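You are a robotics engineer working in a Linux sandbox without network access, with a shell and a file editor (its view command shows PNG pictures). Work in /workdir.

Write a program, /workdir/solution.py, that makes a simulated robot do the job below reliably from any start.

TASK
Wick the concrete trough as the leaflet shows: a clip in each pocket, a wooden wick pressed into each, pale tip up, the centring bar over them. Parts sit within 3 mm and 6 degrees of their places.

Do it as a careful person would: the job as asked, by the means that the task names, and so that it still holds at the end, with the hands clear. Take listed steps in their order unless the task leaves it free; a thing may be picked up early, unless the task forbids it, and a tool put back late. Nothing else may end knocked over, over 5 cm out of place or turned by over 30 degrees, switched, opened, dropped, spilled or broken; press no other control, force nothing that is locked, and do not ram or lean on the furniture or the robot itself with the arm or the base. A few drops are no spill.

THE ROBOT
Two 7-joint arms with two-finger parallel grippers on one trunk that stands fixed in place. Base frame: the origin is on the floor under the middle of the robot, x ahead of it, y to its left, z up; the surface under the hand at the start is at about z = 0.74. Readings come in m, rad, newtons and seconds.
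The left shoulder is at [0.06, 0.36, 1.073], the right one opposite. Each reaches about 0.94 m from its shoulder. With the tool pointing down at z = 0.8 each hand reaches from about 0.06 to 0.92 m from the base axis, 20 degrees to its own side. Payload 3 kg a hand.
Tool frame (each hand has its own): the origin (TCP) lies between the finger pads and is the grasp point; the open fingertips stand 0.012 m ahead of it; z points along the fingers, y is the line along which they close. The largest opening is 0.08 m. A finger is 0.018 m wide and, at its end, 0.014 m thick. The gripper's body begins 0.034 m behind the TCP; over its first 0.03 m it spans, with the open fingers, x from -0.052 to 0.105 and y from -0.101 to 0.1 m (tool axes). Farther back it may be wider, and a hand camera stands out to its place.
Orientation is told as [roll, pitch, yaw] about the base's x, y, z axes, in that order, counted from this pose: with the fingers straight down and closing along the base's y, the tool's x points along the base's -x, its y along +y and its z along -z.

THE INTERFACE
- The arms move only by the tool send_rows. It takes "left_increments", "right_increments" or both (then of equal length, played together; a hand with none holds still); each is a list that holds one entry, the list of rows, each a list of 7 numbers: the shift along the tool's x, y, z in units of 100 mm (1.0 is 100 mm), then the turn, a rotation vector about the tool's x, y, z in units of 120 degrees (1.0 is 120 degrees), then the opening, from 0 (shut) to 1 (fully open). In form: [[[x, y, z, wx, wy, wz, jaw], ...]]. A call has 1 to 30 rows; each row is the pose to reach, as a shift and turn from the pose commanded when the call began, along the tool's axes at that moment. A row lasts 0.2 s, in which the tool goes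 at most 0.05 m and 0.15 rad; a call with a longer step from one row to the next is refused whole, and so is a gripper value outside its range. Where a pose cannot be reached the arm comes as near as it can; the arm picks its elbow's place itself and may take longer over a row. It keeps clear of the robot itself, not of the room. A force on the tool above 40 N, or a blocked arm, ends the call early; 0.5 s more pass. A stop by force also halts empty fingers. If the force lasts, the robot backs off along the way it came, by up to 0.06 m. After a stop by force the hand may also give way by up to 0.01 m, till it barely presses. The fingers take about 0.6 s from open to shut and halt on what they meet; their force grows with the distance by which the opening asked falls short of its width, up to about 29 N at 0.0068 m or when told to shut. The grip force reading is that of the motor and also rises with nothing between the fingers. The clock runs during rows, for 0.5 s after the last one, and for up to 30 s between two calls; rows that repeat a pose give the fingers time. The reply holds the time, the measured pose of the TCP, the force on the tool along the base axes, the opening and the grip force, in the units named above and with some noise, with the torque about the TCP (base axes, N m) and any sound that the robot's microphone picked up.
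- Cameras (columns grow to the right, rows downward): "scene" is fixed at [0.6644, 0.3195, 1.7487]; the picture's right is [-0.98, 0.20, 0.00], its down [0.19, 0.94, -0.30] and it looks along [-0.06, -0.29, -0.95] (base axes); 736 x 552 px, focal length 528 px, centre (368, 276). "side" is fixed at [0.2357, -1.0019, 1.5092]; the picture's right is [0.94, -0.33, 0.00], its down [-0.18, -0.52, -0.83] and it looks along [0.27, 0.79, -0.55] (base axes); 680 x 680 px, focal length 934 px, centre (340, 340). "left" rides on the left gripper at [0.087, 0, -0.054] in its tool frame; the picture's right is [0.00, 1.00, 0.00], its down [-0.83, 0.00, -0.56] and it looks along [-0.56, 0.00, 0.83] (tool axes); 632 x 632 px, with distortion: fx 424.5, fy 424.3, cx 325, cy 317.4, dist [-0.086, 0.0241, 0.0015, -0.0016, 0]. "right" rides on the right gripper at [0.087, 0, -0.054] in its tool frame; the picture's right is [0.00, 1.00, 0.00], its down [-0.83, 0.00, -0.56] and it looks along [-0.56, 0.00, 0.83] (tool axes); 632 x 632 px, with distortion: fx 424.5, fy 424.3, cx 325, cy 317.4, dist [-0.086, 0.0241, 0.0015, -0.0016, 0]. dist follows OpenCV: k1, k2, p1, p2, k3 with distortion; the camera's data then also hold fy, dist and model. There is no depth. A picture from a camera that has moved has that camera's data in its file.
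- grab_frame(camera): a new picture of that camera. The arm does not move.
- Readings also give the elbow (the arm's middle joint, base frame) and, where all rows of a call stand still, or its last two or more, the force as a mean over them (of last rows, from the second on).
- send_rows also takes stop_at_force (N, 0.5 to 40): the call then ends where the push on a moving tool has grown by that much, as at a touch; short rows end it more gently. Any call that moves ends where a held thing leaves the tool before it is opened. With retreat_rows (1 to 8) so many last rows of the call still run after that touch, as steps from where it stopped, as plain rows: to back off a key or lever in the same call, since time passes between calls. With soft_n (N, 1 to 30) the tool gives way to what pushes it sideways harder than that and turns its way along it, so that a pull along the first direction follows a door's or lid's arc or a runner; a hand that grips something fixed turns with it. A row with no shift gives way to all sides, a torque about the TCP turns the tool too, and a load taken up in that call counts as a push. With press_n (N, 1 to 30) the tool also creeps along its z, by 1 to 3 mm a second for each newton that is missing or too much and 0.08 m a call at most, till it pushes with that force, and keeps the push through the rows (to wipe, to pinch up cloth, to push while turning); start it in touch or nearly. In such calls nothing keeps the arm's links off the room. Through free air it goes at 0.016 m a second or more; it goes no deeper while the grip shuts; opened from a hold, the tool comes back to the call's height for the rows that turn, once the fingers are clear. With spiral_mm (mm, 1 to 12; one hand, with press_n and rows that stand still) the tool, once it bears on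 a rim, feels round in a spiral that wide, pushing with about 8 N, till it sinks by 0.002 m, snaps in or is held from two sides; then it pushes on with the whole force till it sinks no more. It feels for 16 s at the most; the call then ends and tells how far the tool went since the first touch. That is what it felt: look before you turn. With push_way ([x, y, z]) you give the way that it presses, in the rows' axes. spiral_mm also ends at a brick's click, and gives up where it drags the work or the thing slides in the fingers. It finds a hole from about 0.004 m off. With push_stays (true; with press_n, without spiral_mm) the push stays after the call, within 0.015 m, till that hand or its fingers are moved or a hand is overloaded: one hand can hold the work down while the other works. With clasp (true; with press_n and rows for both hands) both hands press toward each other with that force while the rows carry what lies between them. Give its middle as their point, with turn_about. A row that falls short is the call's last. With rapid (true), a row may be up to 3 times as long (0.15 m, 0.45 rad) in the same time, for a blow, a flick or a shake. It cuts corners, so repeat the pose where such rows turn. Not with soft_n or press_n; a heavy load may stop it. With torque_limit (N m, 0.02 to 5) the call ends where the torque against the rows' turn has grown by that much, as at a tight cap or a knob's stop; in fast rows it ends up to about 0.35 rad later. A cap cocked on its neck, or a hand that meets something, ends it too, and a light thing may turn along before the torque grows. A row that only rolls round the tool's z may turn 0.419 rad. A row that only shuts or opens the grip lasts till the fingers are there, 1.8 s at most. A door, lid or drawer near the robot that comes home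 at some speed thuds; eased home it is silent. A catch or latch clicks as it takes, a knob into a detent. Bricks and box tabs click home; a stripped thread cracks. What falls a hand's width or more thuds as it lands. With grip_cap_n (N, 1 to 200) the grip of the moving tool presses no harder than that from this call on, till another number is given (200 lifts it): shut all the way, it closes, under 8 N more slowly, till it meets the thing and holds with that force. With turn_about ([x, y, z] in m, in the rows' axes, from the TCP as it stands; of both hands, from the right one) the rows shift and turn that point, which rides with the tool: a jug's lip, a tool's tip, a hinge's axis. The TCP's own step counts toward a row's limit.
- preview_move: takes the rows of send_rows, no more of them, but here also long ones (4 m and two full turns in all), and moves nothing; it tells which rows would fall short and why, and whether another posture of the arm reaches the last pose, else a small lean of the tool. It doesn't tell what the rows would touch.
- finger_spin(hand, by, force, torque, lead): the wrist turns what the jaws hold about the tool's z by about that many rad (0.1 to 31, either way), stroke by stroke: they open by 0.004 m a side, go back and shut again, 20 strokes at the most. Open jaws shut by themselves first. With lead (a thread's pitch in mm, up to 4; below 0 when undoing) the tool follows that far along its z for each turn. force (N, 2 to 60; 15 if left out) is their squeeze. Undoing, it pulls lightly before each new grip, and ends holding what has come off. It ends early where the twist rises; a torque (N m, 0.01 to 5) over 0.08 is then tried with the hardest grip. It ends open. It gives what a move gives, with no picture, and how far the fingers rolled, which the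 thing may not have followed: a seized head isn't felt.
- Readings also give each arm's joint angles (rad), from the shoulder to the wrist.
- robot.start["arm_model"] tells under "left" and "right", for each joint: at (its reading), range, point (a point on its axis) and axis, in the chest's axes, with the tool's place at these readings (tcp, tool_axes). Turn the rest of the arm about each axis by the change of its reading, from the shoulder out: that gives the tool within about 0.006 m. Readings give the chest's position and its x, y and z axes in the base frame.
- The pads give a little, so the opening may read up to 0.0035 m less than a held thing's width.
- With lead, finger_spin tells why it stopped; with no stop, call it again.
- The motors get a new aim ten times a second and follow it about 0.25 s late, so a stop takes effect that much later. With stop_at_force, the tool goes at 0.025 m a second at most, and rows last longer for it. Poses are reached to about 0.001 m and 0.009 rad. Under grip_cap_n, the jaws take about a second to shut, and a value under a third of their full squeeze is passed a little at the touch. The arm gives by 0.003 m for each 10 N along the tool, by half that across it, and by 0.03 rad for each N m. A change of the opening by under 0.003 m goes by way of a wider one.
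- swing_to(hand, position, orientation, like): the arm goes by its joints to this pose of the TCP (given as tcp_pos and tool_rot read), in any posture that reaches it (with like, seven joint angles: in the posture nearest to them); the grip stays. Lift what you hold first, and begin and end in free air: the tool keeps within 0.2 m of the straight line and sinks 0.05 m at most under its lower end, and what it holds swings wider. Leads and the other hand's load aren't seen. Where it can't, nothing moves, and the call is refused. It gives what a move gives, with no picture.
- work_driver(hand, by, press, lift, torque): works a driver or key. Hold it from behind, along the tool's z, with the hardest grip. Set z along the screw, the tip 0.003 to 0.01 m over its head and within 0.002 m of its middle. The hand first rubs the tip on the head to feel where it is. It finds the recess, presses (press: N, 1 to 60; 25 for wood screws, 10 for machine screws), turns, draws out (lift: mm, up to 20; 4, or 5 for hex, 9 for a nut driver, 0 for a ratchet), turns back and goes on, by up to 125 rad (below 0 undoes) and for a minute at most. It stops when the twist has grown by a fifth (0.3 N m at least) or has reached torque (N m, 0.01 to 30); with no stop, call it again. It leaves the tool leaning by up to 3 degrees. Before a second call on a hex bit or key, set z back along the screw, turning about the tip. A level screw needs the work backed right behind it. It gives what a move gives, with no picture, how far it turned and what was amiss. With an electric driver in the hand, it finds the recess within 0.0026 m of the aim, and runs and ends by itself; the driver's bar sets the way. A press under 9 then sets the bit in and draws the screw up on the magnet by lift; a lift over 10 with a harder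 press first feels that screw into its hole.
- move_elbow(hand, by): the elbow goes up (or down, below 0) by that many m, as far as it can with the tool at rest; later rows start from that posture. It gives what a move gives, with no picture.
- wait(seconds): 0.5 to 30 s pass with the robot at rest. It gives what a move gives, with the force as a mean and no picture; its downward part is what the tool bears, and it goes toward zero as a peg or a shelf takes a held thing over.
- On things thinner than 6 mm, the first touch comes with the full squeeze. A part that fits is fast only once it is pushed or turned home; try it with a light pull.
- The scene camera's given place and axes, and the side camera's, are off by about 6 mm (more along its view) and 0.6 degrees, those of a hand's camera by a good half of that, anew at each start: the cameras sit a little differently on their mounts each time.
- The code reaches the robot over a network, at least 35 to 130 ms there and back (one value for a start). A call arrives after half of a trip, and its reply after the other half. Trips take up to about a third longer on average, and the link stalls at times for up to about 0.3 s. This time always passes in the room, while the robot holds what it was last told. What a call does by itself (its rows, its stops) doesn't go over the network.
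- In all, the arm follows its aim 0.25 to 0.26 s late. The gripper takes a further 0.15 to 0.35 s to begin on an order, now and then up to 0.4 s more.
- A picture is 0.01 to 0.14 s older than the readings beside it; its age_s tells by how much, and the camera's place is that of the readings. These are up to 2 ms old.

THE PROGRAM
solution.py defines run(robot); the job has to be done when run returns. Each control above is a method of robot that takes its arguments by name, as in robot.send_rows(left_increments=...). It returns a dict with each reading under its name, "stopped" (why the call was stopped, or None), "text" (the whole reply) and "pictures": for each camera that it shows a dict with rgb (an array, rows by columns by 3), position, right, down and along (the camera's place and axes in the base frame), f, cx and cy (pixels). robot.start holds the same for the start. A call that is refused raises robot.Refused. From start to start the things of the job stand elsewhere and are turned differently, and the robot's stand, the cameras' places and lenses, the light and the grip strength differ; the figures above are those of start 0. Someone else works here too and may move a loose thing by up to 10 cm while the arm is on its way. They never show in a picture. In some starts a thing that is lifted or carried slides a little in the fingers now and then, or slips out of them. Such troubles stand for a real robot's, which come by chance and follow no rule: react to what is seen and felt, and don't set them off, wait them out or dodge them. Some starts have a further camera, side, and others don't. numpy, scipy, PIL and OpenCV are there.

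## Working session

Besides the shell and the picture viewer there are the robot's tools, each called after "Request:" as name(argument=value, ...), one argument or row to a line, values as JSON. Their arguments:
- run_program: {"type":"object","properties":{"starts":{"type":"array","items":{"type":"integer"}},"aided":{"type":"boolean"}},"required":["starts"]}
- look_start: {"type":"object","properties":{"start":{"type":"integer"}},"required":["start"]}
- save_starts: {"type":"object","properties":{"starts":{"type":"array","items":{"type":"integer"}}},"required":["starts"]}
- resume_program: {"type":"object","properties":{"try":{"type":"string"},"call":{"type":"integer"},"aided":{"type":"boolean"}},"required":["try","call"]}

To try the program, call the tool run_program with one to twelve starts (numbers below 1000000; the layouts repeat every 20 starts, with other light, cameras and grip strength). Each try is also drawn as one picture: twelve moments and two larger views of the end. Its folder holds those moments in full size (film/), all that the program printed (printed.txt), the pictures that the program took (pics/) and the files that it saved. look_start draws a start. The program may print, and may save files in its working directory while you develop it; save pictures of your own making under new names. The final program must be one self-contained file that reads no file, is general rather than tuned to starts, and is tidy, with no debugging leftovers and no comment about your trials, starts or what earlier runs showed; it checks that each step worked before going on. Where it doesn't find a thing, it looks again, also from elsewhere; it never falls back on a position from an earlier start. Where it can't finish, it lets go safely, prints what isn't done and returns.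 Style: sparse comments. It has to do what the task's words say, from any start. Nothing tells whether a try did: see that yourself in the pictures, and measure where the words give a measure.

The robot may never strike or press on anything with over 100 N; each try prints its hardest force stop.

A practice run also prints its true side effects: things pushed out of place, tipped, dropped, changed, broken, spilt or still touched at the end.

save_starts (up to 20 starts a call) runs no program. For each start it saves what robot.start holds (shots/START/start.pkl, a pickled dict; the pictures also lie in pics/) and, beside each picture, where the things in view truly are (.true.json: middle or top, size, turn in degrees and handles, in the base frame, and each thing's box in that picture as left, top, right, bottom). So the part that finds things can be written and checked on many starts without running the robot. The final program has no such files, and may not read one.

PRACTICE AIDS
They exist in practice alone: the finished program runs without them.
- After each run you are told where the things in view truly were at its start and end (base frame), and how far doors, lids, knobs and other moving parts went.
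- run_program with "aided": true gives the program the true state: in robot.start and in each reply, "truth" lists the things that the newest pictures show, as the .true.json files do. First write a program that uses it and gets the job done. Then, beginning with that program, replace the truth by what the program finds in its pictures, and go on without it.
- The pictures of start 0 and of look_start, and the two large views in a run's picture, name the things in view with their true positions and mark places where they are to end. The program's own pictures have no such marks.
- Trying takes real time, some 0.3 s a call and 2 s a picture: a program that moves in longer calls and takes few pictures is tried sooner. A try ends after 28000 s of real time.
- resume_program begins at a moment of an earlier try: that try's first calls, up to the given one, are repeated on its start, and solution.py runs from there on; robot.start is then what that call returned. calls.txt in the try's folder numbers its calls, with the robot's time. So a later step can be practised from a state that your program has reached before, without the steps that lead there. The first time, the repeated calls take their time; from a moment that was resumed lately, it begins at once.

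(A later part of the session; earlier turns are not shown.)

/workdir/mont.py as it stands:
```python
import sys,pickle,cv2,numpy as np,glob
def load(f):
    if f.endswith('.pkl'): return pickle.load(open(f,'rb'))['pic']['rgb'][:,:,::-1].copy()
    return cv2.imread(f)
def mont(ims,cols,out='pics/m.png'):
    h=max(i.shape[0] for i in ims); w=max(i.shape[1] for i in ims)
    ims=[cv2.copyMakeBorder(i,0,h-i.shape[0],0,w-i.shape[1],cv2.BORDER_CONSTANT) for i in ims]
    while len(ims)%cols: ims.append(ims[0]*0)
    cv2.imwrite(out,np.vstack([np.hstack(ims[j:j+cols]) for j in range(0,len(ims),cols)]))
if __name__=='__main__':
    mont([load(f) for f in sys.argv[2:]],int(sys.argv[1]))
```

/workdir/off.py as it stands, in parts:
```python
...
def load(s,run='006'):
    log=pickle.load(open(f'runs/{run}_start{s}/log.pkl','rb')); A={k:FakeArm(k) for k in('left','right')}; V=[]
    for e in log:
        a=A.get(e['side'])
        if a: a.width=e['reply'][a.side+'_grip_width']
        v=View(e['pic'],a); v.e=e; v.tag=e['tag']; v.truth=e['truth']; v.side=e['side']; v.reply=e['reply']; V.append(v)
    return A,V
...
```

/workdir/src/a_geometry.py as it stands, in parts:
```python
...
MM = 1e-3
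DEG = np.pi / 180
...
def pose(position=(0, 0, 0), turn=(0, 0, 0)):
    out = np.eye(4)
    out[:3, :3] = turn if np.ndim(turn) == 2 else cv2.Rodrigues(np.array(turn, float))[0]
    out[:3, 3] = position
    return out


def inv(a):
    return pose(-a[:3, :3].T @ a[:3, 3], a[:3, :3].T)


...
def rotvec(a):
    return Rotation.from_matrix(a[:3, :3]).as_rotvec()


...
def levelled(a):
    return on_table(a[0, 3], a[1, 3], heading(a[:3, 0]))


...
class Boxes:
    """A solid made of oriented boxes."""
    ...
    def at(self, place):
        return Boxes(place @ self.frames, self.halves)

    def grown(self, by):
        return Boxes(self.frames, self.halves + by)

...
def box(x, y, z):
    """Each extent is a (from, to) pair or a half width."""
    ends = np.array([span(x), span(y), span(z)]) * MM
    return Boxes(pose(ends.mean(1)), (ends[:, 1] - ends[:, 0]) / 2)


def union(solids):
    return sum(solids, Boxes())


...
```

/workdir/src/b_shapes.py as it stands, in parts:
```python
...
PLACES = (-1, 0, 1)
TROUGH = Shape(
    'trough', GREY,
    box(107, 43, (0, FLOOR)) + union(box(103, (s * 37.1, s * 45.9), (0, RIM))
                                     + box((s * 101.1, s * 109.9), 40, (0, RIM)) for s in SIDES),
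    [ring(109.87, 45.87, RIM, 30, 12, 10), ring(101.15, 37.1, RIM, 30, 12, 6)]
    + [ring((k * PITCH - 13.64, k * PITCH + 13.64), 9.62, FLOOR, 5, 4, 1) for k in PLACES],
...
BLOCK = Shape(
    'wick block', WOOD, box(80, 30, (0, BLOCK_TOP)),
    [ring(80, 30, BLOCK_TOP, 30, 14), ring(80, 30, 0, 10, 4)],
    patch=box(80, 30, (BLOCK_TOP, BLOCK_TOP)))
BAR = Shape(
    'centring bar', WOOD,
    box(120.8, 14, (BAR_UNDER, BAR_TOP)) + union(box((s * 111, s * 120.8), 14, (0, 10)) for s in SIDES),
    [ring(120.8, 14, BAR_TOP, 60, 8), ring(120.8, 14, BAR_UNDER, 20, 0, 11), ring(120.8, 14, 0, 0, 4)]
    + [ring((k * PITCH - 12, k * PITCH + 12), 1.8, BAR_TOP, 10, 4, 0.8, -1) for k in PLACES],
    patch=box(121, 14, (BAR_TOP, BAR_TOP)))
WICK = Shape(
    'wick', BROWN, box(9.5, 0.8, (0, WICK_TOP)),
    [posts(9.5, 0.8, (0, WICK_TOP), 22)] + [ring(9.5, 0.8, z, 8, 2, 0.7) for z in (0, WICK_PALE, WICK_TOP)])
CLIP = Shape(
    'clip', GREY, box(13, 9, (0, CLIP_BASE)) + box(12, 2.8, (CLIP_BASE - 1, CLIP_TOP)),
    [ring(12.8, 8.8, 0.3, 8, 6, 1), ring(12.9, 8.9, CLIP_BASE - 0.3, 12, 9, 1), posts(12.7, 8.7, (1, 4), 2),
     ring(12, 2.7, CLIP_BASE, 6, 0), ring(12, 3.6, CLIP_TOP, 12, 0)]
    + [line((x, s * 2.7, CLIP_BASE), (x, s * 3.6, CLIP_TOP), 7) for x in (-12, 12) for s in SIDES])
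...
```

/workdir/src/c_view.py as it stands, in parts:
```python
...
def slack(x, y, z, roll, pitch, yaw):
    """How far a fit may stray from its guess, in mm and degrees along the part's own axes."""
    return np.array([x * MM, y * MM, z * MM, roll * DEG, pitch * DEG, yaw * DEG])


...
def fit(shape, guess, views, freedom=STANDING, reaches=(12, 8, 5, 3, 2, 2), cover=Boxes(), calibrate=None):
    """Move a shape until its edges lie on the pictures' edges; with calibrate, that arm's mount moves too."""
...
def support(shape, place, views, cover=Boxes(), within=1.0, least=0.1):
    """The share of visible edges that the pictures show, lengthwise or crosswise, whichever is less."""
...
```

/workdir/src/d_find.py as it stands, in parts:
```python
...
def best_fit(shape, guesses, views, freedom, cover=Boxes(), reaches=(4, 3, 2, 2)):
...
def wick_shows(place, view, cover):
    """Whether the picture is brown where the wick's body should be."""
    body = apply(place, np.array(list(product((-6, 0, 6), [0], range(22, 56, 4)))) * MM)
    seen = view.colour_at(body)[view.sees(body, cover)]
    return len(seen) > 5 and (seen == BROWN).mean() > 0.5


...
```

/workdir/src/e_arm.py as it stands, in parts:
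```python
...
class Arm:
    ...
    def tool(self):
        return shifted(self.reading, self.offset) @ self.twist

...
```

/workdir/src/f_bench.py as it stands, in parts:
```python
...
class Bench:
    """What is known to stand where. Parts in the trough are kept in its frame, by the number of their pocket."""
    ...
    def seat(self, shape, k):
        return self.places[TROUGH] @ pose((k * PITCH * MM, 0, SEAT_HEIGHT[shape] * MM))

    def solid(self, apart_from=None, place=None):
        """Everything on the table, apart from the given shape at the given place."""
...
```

```bash
cd /workdir && cat src/g_grasp.py src/h_job.py dbg.py show.py off.py lay.py
```

```text
# ---------------------------------------------------------------- grasps

Grasp = namedtuple('Grasp', 'cost hold width opening')
WORKING_GRIP = {CLIP: (21.5, 6.1, 17), WICK: (52, 1.2, 14), BAR: (15.5, 27.5, 42)}


def hold_pose(point, closing, approach):
    return pose(point, np.column_stack([np.cross(closing, approach), closing, approach]))


def working_grasps(shape):
    """Grasps across a part from above, the tool leaning along it."""
    height, width, opening = np.array(WORKING_GRIP[shape]) * MM
    for side, slant, narrow in product(SIDES, np.arange(-40, 41, 5) * DEG, (0, 1)):
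        hold = hold_pose((0, 0, height), (0, side, 0), (np.sin(slant), 0, -np.cos(slant)))
        yield Grasp(4 * abs(slant) + narrow, hold, width, opening - narrow * 5 * MM)


def clearance(arm, tool, opening, things):
    if not np.isfinite(arm.strain(shifted(tool, 0.09 * UP))) or HAND_BODY.at(tool).lowest() < TABLE + 0.004:
        return -np.inf
    return min(fingers(opening).at(tool).gap(things), HAND_BODY.at(tool).gap(things) - 0.003)


def best_transfer(bench, arms, shape, sources, goals):
    """The easiest arm, grasp and pair of places, from sources as (cost, place, grasps) and goals as (cost, place)."""
    options = []
    for arm, (first_cost, place, grasps) in product(arms, sources):
        for grasp in grasps:
            pick = place @ grasp.hold
            cost = first_cost + grasp.cost + arm.strain(pick)
            if np.isfinite(cost):
                yaw = arm.yaw(pick)
                options += [(cost + last_cost + arm.strain(goal @ grasp.hold)
                             + 0.3 * abs(arm.yaw(goal @ grasp.hold) - yaw), arm, grasp, place, goal)
                            for last_cost, goal in goals]
    best, least = None, np.inf
    for cost, arm, grasp, place, goal in sorted(options, key=lambda option: option[0]):
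        if cost >= least:
            break
        room = np.inf if arm.load else clearance(arm, place @ grasp.hold, grasp.opening, bench.solid(shape, place))
        if room > 1.2 * MM:
            room = min(room, clearance(arm, goal @ grasp.hold, grasp.width + RELEASE, bench.solid(shape, place)))
        cost += max(0, 6 - room / MM) / 2
        if room > 1.2 * MM and cost < least:
            best, least = (arm, grasp, place, goal), cost
    return best


# ---------------------------------------------------------------- the job

Fitting = namedtuple('Fitting', 'depth touch press search')
FITTING = {
    CLIP: Fitting(FLOOR - POCKET_FLOOR, 3, 3, [(0, 0), (0, 0), (0.8, 0), (-0.8, 0), (0, 0.8), (0, -0.8), (1.6, 0), (-1.6, 0)]),
    WICK: Fitting(CLIP_TOP - CLIP_BASE, 3, 8, [(0, 0), (0, 0), (2, 0), (-2, 0), (4, 0), (-4, 0)]),
    BAR: Fitting(SEAT_HEIGHT[WICK] + WICK_TOP - RIM, 2.5, 3, [(0, 0), (0, 0.7), (0, -0.7), (0, 1.4), (0, -1.4)]),
}


def either_way(place):
    return [place, place @ HALF_TURN]


def nearest_way(place, like):
    return place if place[:3, 0] @ like[:3, 0] > 0 else place @ HALF_TURN


class Job:
    def __init__(self, robot):
        self.robot = robot
        self.arms = [Arm(robot, 'right'), Arm(robot, 'left')]
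        self.bench = Bench()
        self.surveyed = False

    # moving and looking

    def go(self, arm, goal):
        for other in self.arms:
            if other is not arm and distance(other.tool, other.rest) > 0.05 and self.bench.places:
                other.follow(self.bench.route(other, other.rest))
        arm.follow(self.bench.route(arm, goal))

    def look(self, arm):
        view = arm.look()
        self.bench.notice(view)
        if self.bench.moved:
            raise Setback('something has been moved')
        return view

    def look_at(self, arm, point, span, yaws=None):
        self.go(arm, self.bench.vantage(arm, point, span, yaws))
        return self.look(arm)

    def nearest_arm(self, point):
        return min(self.arms, key=lambda arm: norm(point - arm.shoulder) - 0.15 * (distance(arm.tool, arm.rest) > 0.05))

    def measure(self, shape, view):
        bench = self.bench
        guess = levelled(bench.places[shape])
        cover = (bench.cover(shape, guess) + view.load).grown(1.5 * MM)
        place = fit(shape, guess, [view], cover=cover)
        if support(shape, place, [view], cover, 1.5) < 0.7:
            place = match(shape, turned(guess, 3, 1), [view], 0.012, 0.002, cover=cover)
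        if support(shape, place, [view], cover, 1.5) < 0.45:
            bench.moved.add(shape)
            raise Setback(f'the {shape.name} is not where it was')
        bench.places[shape] = place
        return place

    def measure_load(self, arm, view):
        shape = HELD_CLIP if arm.load is CLIP else arm.load
        guess = view.tool @ arm.in_hand
        if arm.load is CLIP:
            guesses = [guess @ pose((x * MM, 0, 0)) for x in range(-3, 4)]
            place = best_fit(shape, guesses, [view], slack(2, 0.5, 1, 1, 1, 1))
        elif arm.load is WICK:
            place = fit(shape, guess, [view], slack(0.5, 0.5, 0.3, 0.5, 0.3, 0.3), (4, 3, 2, 2))
        else:
            place = fit(shape, guess, [view], slack(3, 1, 3, 1, 3, 2))
        arm.in_hand = inv(view.tool) @ place

    def survey(self):
        bench, views = self.bench, []
        for arm in self.arms:
            arm.opening = OPEN
            for tool in (tool_pose((0.4, arm.sign * 0.2, 1.15)), tool_pose((0.66, arm.sign * 0.3, 1.15), -arm.sign * 0.6),
                         arm.rest):
                self.go(arm, tool)
                views.append(arm.look())
        for shapes in ((LEAFLET, TROUGH), (LEAFLET, TROUGH, BLOCK, BAR)):
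            for shape in shapes:
                place = find_large(shape, views)
                if place is None:
                    raise Setback(f'the {shape.name} was not found')
                bench.places[shape] = levelled(place)
            for arm in self.arms:
                if not arm.calibrated:
                    self.calibrate(arm)
        bench.stores = find_stores(views, bench.cover().grown(0.008)).grown(0.008)
        for view in views:
            bench.notice(view)
        self.surveyed = True

    def calibrate(self, arm):
        trough = self.bench.places[TROUGH]
        middle = apply(trough, TROUGH.middle)
        views, places = [], []
        for span, yaw, nod in ((0.26, -1.2, 0), (0.2, -0.5, -0.25), (0.33, 0, 0), (0.24, 0.2, 0.25), (0.22, 1, 0)):
            yaws = [heading(middle - arm.shoulder) + arm.sign * yaw]
            self.go(arm, self.bench.vantage(arm, middle, span, yaws, nod))
            views.append(arm.look())
            places.append(match(TROUGH, turned(trough, 3, 1.5), views[-1:], 0.024, 0.003, slack(20, 20, 6, 0.5, 0.5, 5)))
            if support(TROUGH, places[-1], views[-1:]) < 0.7:
                raise Setback('the trough is not where it was')
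        self.bench.places[TROUGH] = trough = calibrate_mount(arm, TROUGH, views, places)
        arm.calibrated = all(support(TROUGH, trough, [view]) > 0.7 for view in views)
        if not arm.calibrated:
            arm.mount = np.eye(4)
            raise Setback('the views of the trough disagree')

    def seek(self, shape):
        bench = self.bench
        point = bench.places[shape][:3, 3]
        arm = next((arm for arm in self.arms if arm.load), None) or self.nearest_arm(point)
        for span in (0.32, 0.45):
            self.go(arm, bench.vantage(arm, point, span))
            view = arm.look()
            place = find_large(shape, [view], arm.load.solid.at(arm.held).grown(0.003) if arm.load else Boxes())
            if place is not None:
                bench.places[shape] = nearest_way(levelled(place), bench.places[shape])
                bench.moved.discard(shape)
                bench.notice(view)
                return
        self.surveyed = False
        raise Setback(f'the {shape.name} was not found')

    # taking and fitting

    def open_seats(self, shape):
        bench = self.bench
        numbers = {CLIP: set(PLACES) - bench.clips, WICK: bench.clips - set(bench.wicks), BAR: {0}}[shape]
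        return [(0, place) for k in numbers for place in either_way(bench.seat(shape, k))]

    def take(self, arm, shape, grasp, place, locate):
        """Pick up a part; locate gives its place in a new picture."""
        arm.opening = grasp.opening
        self.go(arm, self.bench.raised(arm, place @ grasp.hold))
        for height in (0.03 if shape is WICK else 0.018, 0):
            place = nearest_way(locate(self.look(arm), place), place)
            if height:
                arm.ease_to(shifted(place @ grasp.hold, height * UP))
        tool = place @ grasp.hold
        arm.ease_to(tool, step=0.003)
        in_hand = nearest_way(inv(arm.tool) @ place, TOOL_DOWN)
        arm.set_jaws(0)
        if abs(arm.width - grasp.width) > min(2.5 * MM, grasp.width / 2):
            arm.set_jaws(grasp.opening)
            raise Setback(f'the {shape.name} was not gripped')
        arm.load, arm.in_hand = shape, pose(in_hand[:3, 3] * (1, 0, 1), nearest_way(inv(grasp.hold), TOOL_DOWN)[:3, :3])
        self.bench.loose = [spot for spot in self.bench.loose if norm((spot[1] - place[:3, 3])[:2]) > 0.015]
        arm.ease_to(shifted(arm.aim, 0.022 * UP), 10)

    def fetch_clip(self):
        bench = self.bench
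        points = [point for shape, point in bench.loose if shape is CLIP]
        if not points:
            self.surveyed = False
            raise Setback('no loose clip is in sight')
        point = min(points, key=lambda p: norm(p - bench.places[TROUGH][:3, 3]))
        view = self.look_at(self.nearest_arm(point), point, 0.18)
        near = [p for shape, p in bench.loose if shape is CLIP and norm(p - point) < 0.02]
        if not near:
            raise Setback('the clip is not where it was')
        place = find_clip([view], near[0], 0.012, bench.cover())
        plan = best_transfer(bench, self.arms, CLIP, [(0, levelled(place), list(working_grasps(CLIP)))],
                             self.open_seats(CLIP))

        def locate(view, guess):
            found = match(CLIP, turned(guess, 6, 6), [view], 0.004, 0.001, STANDING, bench.cover())
            if support(CLIP, found, [view], bench.cover()) < 0.35:
                raise Setback('the clip is not where it was')
            return found

        self.take(plan[0], CLIP, plan[1], plan[2], locate)

    def fetch_wick(self):
        bench = self.bench
        point = apply(bench.places[BLOCK], (0, 0, 0.04))
        view = self.look_at(self.nearest_arm(point), point, 0.2)
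        block = self.measure(BLOCK, view)
        sources = [(0, block_seat(block, k), list(working_grasps(WICK))) for k in bench.stock]
        arm, grasp, place, _ = best_transfer(bench, self.arms, WICK, sources, self.open_seats(WICK))
        k = min(bench.stock, key=lambda k: distance(block_seat(block, k), place))
        self.take(arm, WICK, grasp, place, lambda view, _: block_seat(self.measure(BLOCK, view), k))
        bench.stock.discard(k)

    def fetch_bar(self):
        bench = self.bench
        point = bench.places[BAR][:3, 3]
        bar = self.measure(BAR, self.look_at(self.nearest_arm(point), point, 0.24))
        arm, grasp, place, _ = best_transfer(bench, self.arms, BAR, [(0, bar, list(working_grasps(BAR)))],
                                             self.open_seats(BAR))
        self.take(arm, BAR, grasp, place, lambda view, _: self.measure(BAR, view))
        del bench.places[BAR]

    def deliver(self, arm):
        bench, shape = self.bench, arm.load
        fitting = FITTING[shape]
        grasp = Grasp(0, inv(arm.in_hand), arm.width, arm.width)
        seat = best_transfer(bench, [arm], shape, [(0, arm.held, [grasp])], self.open_seats(shape))[3]
        k = min(PLACES, key=lambda k: distance(bench.seat(shape, k), seat))
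        self.go(arm, bench.raised(arm, seat @ grasp.hold))

        def aim(offset=(0, 0)):
            view = self.look(arm)
            self.measure(TROUGH, view)
            self.measure_load(arm, view)
            return nearest_way(bench.seat(shape, k), seat) @ pose(np.array([*offset, 0]) * MM) @ inv(arm.in_hand)

        above = (fitting.depth + 8) * MM * UP
        arm.ease_to(shifted(aim(), above))
        for offset in fitting.search:
            home = aim(offset)
            arm.play([shifted(home, above)])
            arm.feel(shifted(home, -4 * MM * UP), fitting.touch, 1.2 * MM)
            short = (arm.held - bench.seat(shape, k))[2, 3]
            say('short', short / MM, offset, (inv(home) @ arm.tool)[:3, 3] / MM)
            if short < 2 * MM:
                break
            arm.ease_to(shifted(home, above), 10)
        else:
            raise Setback(f'the {shape.name} does not go in')
        if fitting.press > fitting.touch:
            arm.feel(shifted(arm.aim, -6 * MM * UP), fitting.press, 0.6 * MM)
        arm.load = None
        arm.set_jaws(arm.width + RELEASE)
        if shape is CLIP:
            bench.clips.add(k)
        elif shape is WICK:
            bench.wicks[k] = None
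        else:
            bench.barred = True
        arm.ease_to(shifted(arm.aim, 0.03 * UP), 10)

    def inspect(self):
        bench = self.bench
        trough = bench.places[TROUGH]
        point = apply(trough, (0, 0, 0.04))
        arm = self.nearest_arm(point)
        arm.opening = OPEN
        along = heading(trough[:3, 0])
        for turn in (0.6, 1.57, 2.5):
            self.measure(TROUGH, self.look_at(arm, point, 0.2, [along + turn, along + turn + np.pi]))

    def step(self):
        bench = self.bench
        loaded = [arm for arm in self.arms if arm.load]
        if not self.surveyed:
            self.survey()
        elif bench.moved:
            self.seek(next(iter(bench.moved)))
        elif loaded:
            self.deliver(loaded[0])
        elif len(bench.clips) < 3:
            self.fetch_clip()
        elif len(bench.wicks) < 3:
            if not bench.wicks:
                self.inspect()
            self.fetch_wick()
        elif not bench.barred:
            self.inspect()
            self.fetch_bar()
        else:
            self.inspect()
            return True
        return False


def run(robot):
    job = Job(robot)
    setbacks = 0
    while setbacks < 6:
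        try:
            if job.step():
                break
        except (Setback, robot.Refused) as setback:
            print('Setback:', setback)
            setbacks += 1
            if isinstance(setback, Slip):
                for arm in job.arms:
                    arm.load = None
    for arm in job.arms:
        job.go(arm, arm.rest)


# ======== development wrapper (not part of the final program)
import pickle, time, traceback
_run = run
def run(robot):
    F = open('log.txt', 'w'); LOG = []; S = dict(t=0, where=[], truth=None)
    np.set_printoptions(precision=2, suppress=True, linewidth=200)
    def say(*a): print('%6.1f' % S['t'], *a, file=F); F.flush()
    def six(p): return np.r_[p[:3, 3] / MM, rotvec(p) / DEG]
    globals()['say'] = say
    class Proxy:
        start = robot.start; Refused = robot.Refused; n = 0; last = robot.start
        def __getattr__(s, name):
            def call(**kw):
                s.n += 1; r = getattr(robot, name)(**kw)
                if name == 'grab_frame':
                    c = kw['camera']; S['truth'] = r.get('truth')
                    a = [a for a in S['job'].arms if a.side == c]
                    LOG.append(dict(tag='/'.join(S['where']), side=c, pic=r['pictures'][c], truth=r.get('truth'), call=s.n,
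                                    reply={k: v for k, v in s.last.items() if k not in ('pictures', 'truth', 'arm_model')},
                                    state=dict(mount=a[0].mount, load=a[0].load and a[0].load.name, in_hand=a[0].in_hand) if a else {},
                                    places={k.name: v for k, v in S['job'].bench.places.items()}))
                    say('#%d pic %d' % (s.n, len(LOG) - 1), c)
                elif 'time_s' in r:
                    s.last = r; S['t'] = r['time_s']; sd = 'left' if 'left_increments' in kw or kw.get('hand') == 'left' else 'right'
                    heard = [l for l in r['text'].split('\n') if 'heard' in l]
                    say('#%d   .' % s.n, sd[0], len(kw.get(sd + '_increments', [[]])[0]), np.array(r[sd + '_tcp_pos']) * 1e3, 'w%.1f' % (r[sd + '_grip_width'] * 1e3),
                        'e%.1f,%.1f,%.1f' % tuple((r[sd + '_tcp_pos'] + S['goal'][0].offset - S['goal'][1][:3, 3]) / MM), r[sd + '_force'] if norm(np.array(r[sd + '_force'])) > 2 else '', *['%s=%s' % (k[:4], v) for k, v in kw.items() if 'incr' not in k], 'STOP ' + r['stopped'].split(': ', 1)[-1][:24] if r['stopped'] else '', heard or '')
                return r
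            return call
    def wrap_method(cls, name, after=None):
        f = getattr(cls, name, None)
        if f is None: return
        def g(self, *a, **k):
            if cls is Job: S['job'] = self
            if after is None: say('>', name, *[getattr(x, 'name', getattr(x, 'side', '')) for x in a])
            S['where'].append(name); before = after and after(self, None, *a)
            try: r = f(self, *a, **k)
            except Exception as e:
                if len(S['where']) == 1: say('! ', repr(e))
                raise
            finally: S['where'].pop()
            if after: after(self, before, *a)
            return r
        setattr(cls, name, g)
    def m_load(job, before, arm, view, *a):
        if before is None: return arm.in_hand
        sh = HELD_CLIP if arm.load is CLIP else arm.load; p = view.tool @ arm.in_hand
        t = [(np.array(t['centre']) - apply(p, arm.load.middle)) / MM for t in S['truth'] or [] if arm.load.name in t['name'] and 'block' not in t['name']]
        say('  load', arm.load.name, 'change', six(inv(before) @ arm.in_hand), 'sup %.2f' % support(sh, p, [view]), min(t, key=norm) if t else '')
    def m_meas(job, before, shape, view):
        if before is None: return job.bench.places[shape]
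        say('  meas', shape.name, six(inv(before) @ job.bench.places[shape]), 'sup %.2f' % support(shape, job.bench.places[shape], [view], job.bench.cover(shape, before)))
    for n in [n for n in vars(Job) if n not in ('__init__', 'go', 'look', 'look_at', 'nearest_arm', 'measure', 'measure_load', 'open_seats', 'step', 'undone', 'free_spots') and callable(vars(Job)[n])]: wrap_method(Job, n)
    wrap_method(Job, 'measure_load', m_load); wrap_method(Job, 'measure', m_meas)
    _play = Arm.play
    def play(self, poses, **k):
        S['goal'] = (self, poses[-1]); return _play(self, poses, **k)
    Arm.play = play
    t0 = time.process_time()
    try: _run(Proxy())
    except Exception: traceback.print_exc(file=F); print(traceback.format_exc()[-600:])
    print('cpu %.0f s, robot %.0f s, %d pictures' % (time.process_time() - t0, S['t'], len(LOG)))
    pickle.dump(LOG, open('log.pkl', 'wb')); F.close()
# show.py run start size cols idx...   : logged pictures with the places known then
from off import *
A,V=load(sys.argv[2],sys.argv[1]); sz=int(sys.argv[3]); ims=[]
SH={s.name:s for s in(TROUGH,BLOCK,BAR,WICK,HELD_CLIP)}
for i in sys.argv[5:]:
    v=V[int(i)]; it=[(SH[k],p) for k,p in v.e['places'].items() if k in SH]
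    if v.arm:
        v.arm.mount=v.e['state']['mount']
        if v.e['state']['load']: it.append((SH[v.e['state']['load']],v.tool@v.e['state']['in_hand']))
    im=draw(v,it,sz/v.size[0],gain=1.25); cv2.putText(im,f'{i} {v.tag}',(2,14),0,.5,(0,255,255)); ims.append(im)
mont(ims,int(sys.argv[4]))
# offline helpers
import glob,pickle,sys,time
for f in sorted(glob.glob('src/[a-d]_*.py')): exec(compile(open(f).read(),f,'exec'))
from mont import mont
np.set_printoptions(precision=2,suppress=True,linewidth=170)
STARTS=(1,3,5,7,10,11,13,16,18,19)
class FakeArm:
    def __init__(s,side): s.side=side; s.width=.08; s.mount=np.eye(4); s.mat_tint=None; s.load=None
def load(s,run='006'):
    log=pickle.load(open(f'runs/{run}_start{s}/log.pkl','rb')); A={k:FakeArm(k) for k in('left','right')}; V=[]
    for e in log:
        a=A.get(e['side'])
        if a: a.width=e['reply'][a.side+'_grip_width']
        v=View(e['pic'],a); v.e=e; v.tag=e['tag']; v.truth=e['truth']; v.side=e['side']; v.reply=e['reply']; V.append(v)
    return A,V
PAL=np.array([(0,0,0),(0,110,0),(200,200,200),(0,180,255),(0,0,200)],np.uint8)
def bgr(v): return np.ascontiguousarray(v.rgb[:,:,::-1]).astype(np.uint8)
def draw(v,items,scale=1,crop=None,cover=Boxes(),gain=1):
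    im=cv2.convertScaleAbs(bgr(v),alpha=gain); o=np.zeros(2)
    if crop is not None:
        c,h=crop; o=np.rint(c).astype(int)-h
        im=cv2.getRectSubPix(im,(2*h+1,2*h+1),tuple(float(x) for x in o+h))
    im=cv2.resize(im,None,fx=scale,fy=scale,interpolation=cv2.INTER_CUBIC if scale>1 else cv2.INTER_AREA)
    for i,(sh,p) in enumerate(items):
        if p is None: continue
        for q in v.project(apply(p,visible_edges(sh,p,v,cover)[:,:3])):
            cv2.circle(im,tuple(int(x) for x in np.rint(((q-o+.5)*scale-.5)*16)),12,[(0,0,255),(255,255,0),(255,0,255)][i%3],-1,cv2.LINE_AA,4)
    return im
def tr(v,name): return [t for t in v.truth if t['name']==name]
import json,glob,pickle,sys
import numpy as np, cv2
def truth(i):
    T=[]
    for f in glob.glob(f'shots/{i}/pics/*.true.json'):
        for t in json.load(open(f))['things']:
            if not any(u['name']==t['name'] and u['centre']==t['centre'] for u in T): T.append(t)
    return sorted(T,key=lambda t:t['name'])
if __name__=='__main__':
  for i in range(20):
    s=pickle.load(open(f'shots/{i}/start.pkl','rb'))
    print(i,list(s['pictures']),s['left_tcp_pos'],s['right_tcp_pos'],s['left_tool_rot'],s['chest position'],s['pictures']['scene']['position'],s['pictures']['scene']['f'],s['pictures']['left']['f'],s['pictures']['left']['rgb'].shape)
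    for t in truth(i): print('   ',t['name'],t['centre'],t['size'],t['yaw'],t['tilt'],t['foot_top_z'])
```

```bash
cd /workdir && ls runs | tail -8; grep -v '   \. ' runs/009_start16/log.txt | tail -90 | cut -c1-170; echo ------; grep -v '   \. ' runs/009_start2/log.txt | tail -50 | cut -c1-170
```

```text
006_start19
006_start3
006_start5
006_start7
007_start7
008_start7
009_start16
009_start2
 218.5 > deliver right
 225.3 #122 pic 42 right
 225.3   meas trough [ 0.69 -0.4   0.14  0.01 -0.04 -0.01] sup 0.84
 225.3   load wick change [ 0.37 -0.16  0.2   0.12  0.09  0.07] sup 0.69 [ 1.47 -0.07 -0.12]
 228.4 #124 pic 43 right
 228.4   meas trough [-1.54  0.03  0.14 -0.01  0.05  0.  ] sup 0.66
 228.4   load wick change [-0.05 -0.09  0.03 -0.06 -0.01  0.07] sup 0.64 [0.94 0.27 0.01]
 235.1 short 1.0596855272909655 (0, 0) [ 0.72 -0.7  -1.07]
 241.6 > fetch_wick
 245.2 #131 pic 44 right
 245.2   meas wick block [ 0.16 -1.47 -0.08  0.    0.01  0.02] sup 0.84
 245.2 > take right wick   
 247.1 #133 pic 45 right
 247.1   meas wick block [-0.27  0.14 -0.01 -0.    0.03 -0.05] sup 1.00
 248.6 #135 pic 46 right
 248.6   meas wick block [ 0.15  0.04  0.2  -0.    0.01  0.01] sup 1.00
 254.9 > deliver right
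 261.6 #141 pic 47 right
 261.6   meas trough [ 1.72 -0.17 -0.18  0.   -0.05 -0.04] sup 0.90
 261.6   load wick change [ 0.08 -0.35 -0.01  0.05  0.01 -0.08] sup 0.71 [ 0.04 -0.02 -0.1 ]
 264.8 #143 pic 48 right
 264.8   meas trough [-0.03 -0.18  0.58 -0.01  0.15  0.04] sup 0.96
 264.8   load wick change [-0.03  0.07  0.02  0.    0.01  0.09] sup 0.50 [-0.06  0.26 -0.33]
 271.1 short 1.1918849597425396 (0, 0) [ 0.01 -0.49 -1.19]
 276.8 > inspect
 282.6 #151 pic 49 right
 282.6   meas trough [-0.05  0.23 -0.73  0.01 -0.17 -0.04] sup 0.95
 285.4 #153 pic 50 right
 285.4   meas trough [ 0.17 -0.12  0.09 -0.01  0.01 -0.02] sup 0.96
 288.0 #155 pic 51 right
 288.0   meas trough [-0.1  -0.05  0.4   0.   -0.    0.02] sup 0.99
 288.0 > fetch_bar
 291.1 #157 pic 52 right
 291.1   meas centring bar [-0.51  1.49  0.55 -0.01  0.   -0.05] sup 1.00
 291.1 > take left centring bar   
 300.8 #161 pic 53 left
 300.8   meas centring bar [ 0.76 -0.44 -0.02  0.01 -0.06 -0.04] sup 1.00
 304.6 #163 pic 54 left
 304.6   meas centring bar [-0.19  0.13 -0.2  -0.   -0.03 -0.02] sup 0.97
 310.2 > deliver left
 316.5 #169 pic 55 left
 316.5 !  Setback('the trough is not where it was')
 316.5 > seek trough
 320.3 #171 pic 56 left
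 325.4 #173 pic 57 left
 325.4 !  Setback('the trough was not found')
 325.4 > survey
 335.5 #176 pic 58 right
 338.0 #178 pic 59 right
 341.1 #180 pic 60 right
 347.2 #183 pic 61 left
 351.2 #185 pic 62 left
 355.1 #187 pic 63 left
 355.1 > seek trough
 369.9 #189 pic 64 left
 375.4 #191 pic 65 left
 375.4 !  Setback('the trough was not found')
 375.4 > survey
 386.3 #194 pic 66 right
 388.8 #196 pic 67 right
 391.9 #198 pic 68 right
 398.1 #201 pic 69 left
 402.0 #203 pic 70 left
 405.9 #205 pic 71 left
 405.9 > seek trough
 420.8 #207 pic 72 left
 426.1 #209 pic 73 left
 426.1 !  Setback('the trough was not found')
 426.1 > survey
 435.6 #212 pic 74 right
 438.1 #214 pic 75 right
 441.2 #216 pic 76 right
 447.3 #219 pic 77 left
 451.3 #221 pic 78 left
 455.2 #223 pic 79 left
 455.2 > seek trough
 468.1 #225 pic 80 left
 473.7 #227 pic 81 left
 473.7 !  Setback('the trough was not found')
 473.7 > survey
 484.4 #230 pic 82 right
 486.9 #232 pic 83 right
 490.0 #234 pic 84 right
 496.2 #237 pic 85 left
 500.1 #239 pic 86 left
 504.1 #241 pic 87 left
 504.1 > seek trough
 518.6 #243 pic 88 left
 524.4 #245 pic 89 left
 524.4 !  Setback('the trough was not found')
------
 207.8   meas wick block [-0.35  0.22  0.15 -0.   -0.   -0.04] sup 0.96
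 209.4 #109 pic 38 right
 209.4   meas wick block [ 0.   -0.15 -0.09 -0.    0.   -0.04] sup 0.92
 215.6 > deliver right
 222.0 #115 pic 39 right
 222.0   meas trough [ 0.58  0.2   1.24  0.02 -0.07 -0.08] sup 0.94
 222.0   load wick change [ 0.21 -0.21  0.17  0.03  0.04 -0.07] sup 0.89 [ 0.27  0.43 -0.52]
 225.1 #117 pic 40 right
 225.1   meas trough [ 0.33  0.09 -0.   -0.01 -0.01 -0.02] sup 0.65
 225.1   load wick change [ 0.05 -0.09  0.11 -0.05  0.12 -0.1 ] sup 0.90 [ 0.67  0.88 -0.9 ]
 231.3 short 0.9299628831820339 (0, 0) [ 0.23 -0.34 -0.93]
 237.2 > fetch_wick
 239.9 #124 pic 41 right
 239.9   meas wick block [ 0.52  0.32  0.25  0.01 -0.01  0.07] sup 0.99
 239.9 > take right wick   
 243.0 #126 pic 42 right
 243.0   meas wick block [-0.48 -0.77 -0.37 -0.01  0.04 -0.02] sup 1.00
 244.5 #128 pic 43 right
 244.5   meas wick block [-0.12  0.24  0.38 -0.   -0.    0.02] sup 1.00
 250.8 > deliver right
 257.1 #134 pic 44 right
 257.1 !  Setback('the trough is not where it was')
 257.1 > seek trough
 260.9 #136 pic 45 right
 260.9 > deliver right
 265.3 #138 pic 46 right
 265.3 !  Setback('the trough is not where it was')
 265.3 > seek trough
 269.1 #140 pic 47 right
 269.1 > deliver right
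 273.5 #142 pic 48 right
 273.5 !  Setback('the trough is not where it was')
 273.5 > seek trough
 277.3 #144 pic 49 right
 277.3 > deliver right
 281.6 #146 pic 50 right
 281.6 !  Setback('the trough is not where it was')
 281.6 > seek trough
 285.4 #148 pic 51 right
 285.4 > deliver right
 289.8 #150 pic 52 right
 289.8   meas trough [-0.86 -0.07  0.46  0.   -0.04 -0.03] sup 0.72
 289.8   load wick change [ 0.01 -0.19 -0.01  0.07  0.   -0.02] sup 0.76 [ 0.56  0.65 -2.38]
 293.2 #152 pic 53 right
 293.2 !  Setback('the trough is not where it was')
 293.2 > seek trough
 297.6 #154 pic 54 right
 297.6 > deliver right
 301.9 #156 pic 55 right
 301.9 !  Setback('the trough is not where it was')
```

```bash
cd /workdir && python show.py 009 16 520 3 49 50 51 54 55 56 && cp pics/m.png pics/m1.png && python show.py 009 2 520 3 39 40 44 52 53 55
```

```text
(no output)
```

View /workdir/pics/m1.png

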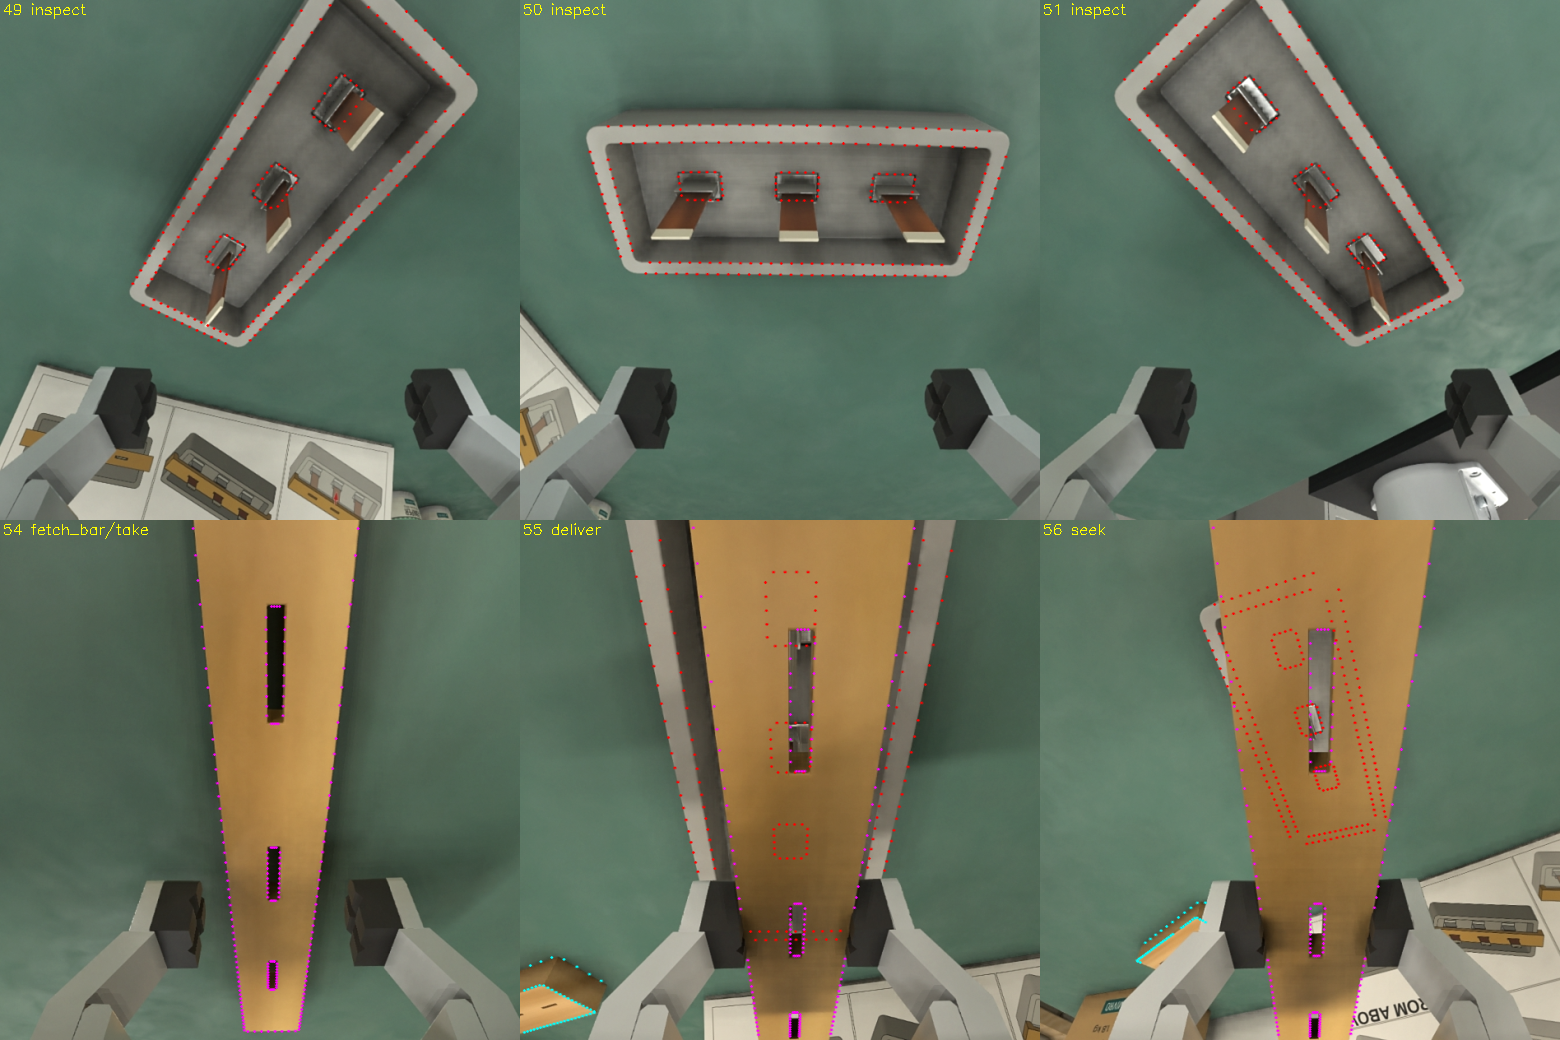

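View /workdir/pics/m.png

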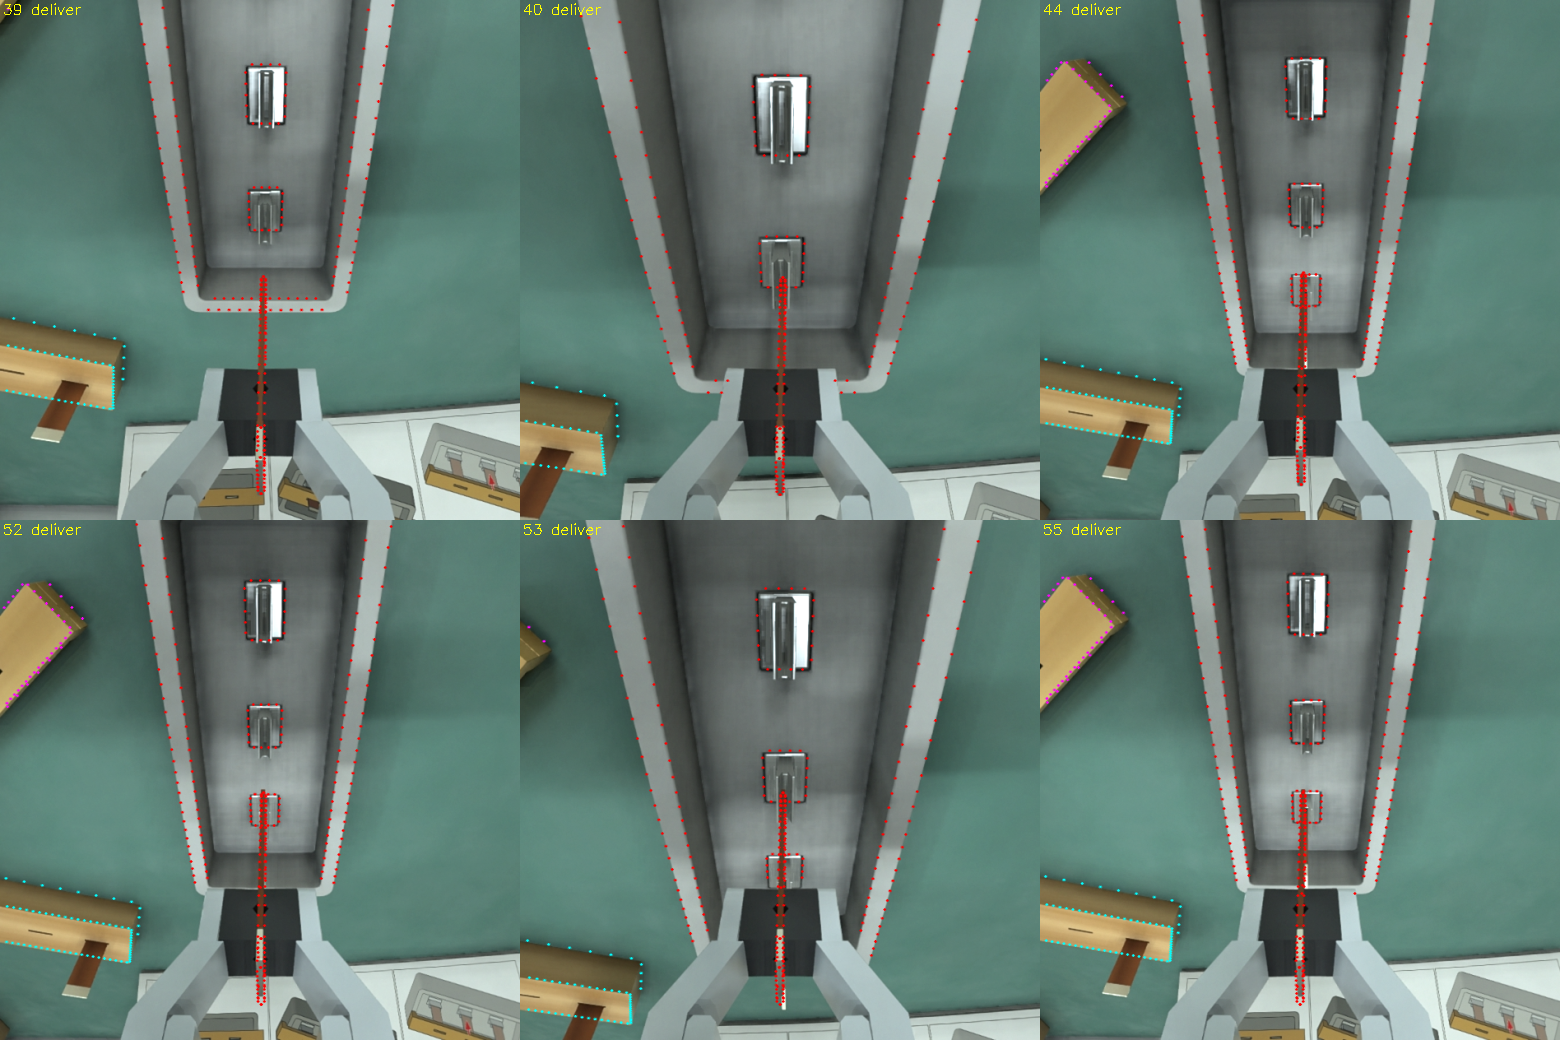

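```bash
cd /workdir && cat > t8.py <<'E'
from off import *
exec(open('src/f_bench.py').read())
def six(p): return np.r_[p[:3, 3] / MM, rotvec(p) / DEG]
SH={s.name:s for s in(TROUGH,BLOCK,BAR,WICK,CLIP)}
def prep(s,run):
    A,V=load(s,run)
    for v in V:
        if v.arm:
            v.arm.mount=v.e['state']['mount']
            if v.e['state']['load']: v.load=SH[v.e['state']['load']].solid.at(v.tool@v.e['state']['in_hand'])
    return A,V
if __name__=='__main__':
  for s in (2,16):
    A,V=prep(s,'009')
    ins=[v for v in V if v.tag=='inspect']
    T=fit(TROUGH,levelled(ins[2].e['places']['trough']),ins[:3])
    b=Bench(); b.places[TROUGH]=T
    for i,v in enumerate(V[:56]):
        if v.tag=='deliver' and v.e['state']['load']=='wick':
            cover=union(box(12,3.6,(5,22)).at(b.seat(CLIP,k)) for k in PLACES)+v.load.grown(1.5*MM)
            out=[]
            for dx in(-1.5,1.5):
                p=fit(TROUGH,levelled(T@pose((dx*MM,0,0))),[v],cover=cover); out.append(six(inv(T)@p)[:3])
            print(s,i,*out,'%.2f'%support(TROUGH,p,[v],cover,1.5))
    groups=[('empty',[v for v in V if 'calib' in v.tag and v.side==ins[0].side][::2]),('clips',ins[:3])]+([('wicks',ins[3:6])] if len(ins)>3 else [])
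    for name,g in groups:
        T=fit(TROUGH,levelled(T),g); b.places[TROUGH]=T
        for k in PLACES:
            cov=TROUGH.solid.at(T); wc=union(WICK.solid.at(b.seat(WICK,j)) for j in PLACES) if name=='wicks' else Boxes()
            c=fit(CLIP,b.seat(CLIP,k),g,slack(1,1,1,1,1,2),(4,3,2,2),cov+wc)
            cc=cov+CLIP.solid.at(c)
            w=best_fit(WICK,[b.seat(WICK,k)@pose(turn=(r*DEG,p*DEG,0)) for r in(-3,0,3) for p in(-4,0,4)],g,slack(1,.5,2,2,3,2),cc)
            print(name,k,six(inv(b.seat(CLIP,k))@c),'%.2f'%support(CLIP,c,g,cov+wc),np.array([support(CLIP,c,[v],cov+wc) for v in g]),'W',six(inv(b.seat(WICK,k))@w),'%.2f'%support(WICK,w,g,cc),[int(wick_shows(w,v,cc)) for v in g])
E
python t8.py
```

```text
2 39 [0.82 0.06 0.97] [0.82 0.06 0.97] 1.00
2 40 [0.85 0.15 0.95] [1.33 0.15 0.94] 0.80
2 44 [1.43 0.23 1.28] [1.43 0.23 1.27] 0.88
2 46 [1.52 0.44 1.  ] [1.52 0.44 1.  ] 0.94
2 48 [1.6  0.3  0.98] [1.6  0.3  0.98] 1.00
2 50 [1.67 0.14 0.96] [1.67 0.14 0.96] 0.82
2 52 [1.55 0.28 1.26] [1.55 0.28 1.26] 0.88
2 53 [1.66 0.32 1.09] [1.66 0.32 1.09] 0.87
2 55 [1.67 0.28 0.94] [1.67 0.28 0.93] 0.69
empty -1 [-1.05  0.55  0.59 -0.21 -0.56 -0.3 ] 0.33 [0.14 0.43 0.43] W [ 0.46  0.07  0.16  4.09 -4.5  -0.61] 0.29 [0, 0, 0]
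empty 0 [ 1.5   0.84 -1.18 -0.35  0.36  0.15] 0.38 [0.5  0.12 0.25] W [-0.05  0.03  0.02 -0.79 -5.21 -0.77] 0.14 [0, 0, 0]
empty 1 [-0.41  0.89 -1.08 -0.31 -0.03  0.47] 0.22 [0.47 0.1  0.1 ] W [-0.42 -0.02  0.46  0.16  3.84 -0.38] 0.15 [0, 0, 0]
clips -1 [-0.33 -0.05  0.38  0.19  0.09  1.15] 0.71 [0.65 0.82 0.67] W [ 1.41  0.06 -0.47 -3.21 -1.45 -0.54] 0.22 [0, 0, 0]
clips 0 [ 0.15  0.31  0.51  0.2  -0.14  0.09] 0.60 [0.36 0.78 0.68] W [ 1.02 -0.21 -0.37 -3.67  0.26 -0.21] 0.17 [0, 0, 0]
clips 1 [ 0.47 -0.16 -0.52  0.02 -0.27 -0.43] 0.73 [0.83 0.59 0.62] W [ 0.12 -0.18  1.69  0.29 -3.89  1.15] 0.23 [0, 0, 0]
16 37 [-0.27  0.99 -0.12] [-0.27  1.   -0.12] 1.00
16 38 [-0.98  1.19 -0.18] [-0.96  1.19 -0.19] 0.58
16 42 [ 0.01  0.79 -0.01] [ 0.01  0.79 -0.01] 0.90
16 43 [-1.56  0.82  0.13] [-0.34  0.82  0.12] 0.78
16 47 [ 0.21  0.67 -0.09] [ 0.2   0.67 -0.09] 0.91
16 48 [0.15 0.47 0.53] [0.16 0.47 0.53] 0.98
empty -1 [ 0.46 -0.53 -0.31  0.23 -0.09 -0.52] 0.32 [0.23 0.04 0.62] W [-1.13 -0.21  0.85  0.11 -2.68  0.69] 0.23 [0, 0, 0]
empty 0 [-0.11  0.97 -0.56 -0.49  0.03  0.18] 0.40 [0.58 0.17 0.23] W [-0.68 -0.03  0.67  3.48  4.93  0.47] 0.12 [0, 0, 0]
empty 1 [ 0.1   0.9  -0.53 -0.38 -0.03 -1.25] 0.22 [0.36 0.12 0.18] W [-0.08  0.04  0.87 -0.02 -2.97  0.4 ] 0.10 [0, 0, 0]
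clips -1 [-0.06  0.29  0.44 -0.24 -0.38  0.38] 0.81 [0.89 0.77 0.78] W [-0.27 -0.1  -2.28  3.91 -0.62  0.53] 0.31 [0, 0, 0]
clips 0 [0.65 0.1  0.49 0.23 0.34 0.37] 0.76 [0.61 0.82 0.86] W [ 0.46  0.16  0.58  0.17  5.49 -0.79] 0.14 [0, 0, 0]
clips 1 [-0.09  0.02  0.35 -0.2   0.07 -0.42] 0.79 [0.77 0.77 0.62] W [-0.16 -0.11 -0.66  2.24  0.28  1.06] 0.23 [0, 0, 0]
wicks -1 [ 0.1   0.08 -0.43  0.18 -0.33 -1.05] 0.73 [0.61 0.86 0.71] W [-0.45  0.09  0.42 -0.25 -0.   -0.08] 0.87 [0, 0, 0]
wicks 0 [ 0.46  0.25  0.06  0.06  0.06 -0.38] 0.67 [0.52 0.57 0.67] W [ 0.31  0.2   0.63 -0.39 -0.16 -0.04] 0.88 [0, 0, 0]
wicks 1 [-0.12 -0.    0.96  0.49  0.09  1.04] 0.70 [0.69 0.5  0.55] W [ 0.49 -0.01  0.77 -0.09  0.02  0.42] 0.87 [0, 0, 0]
```

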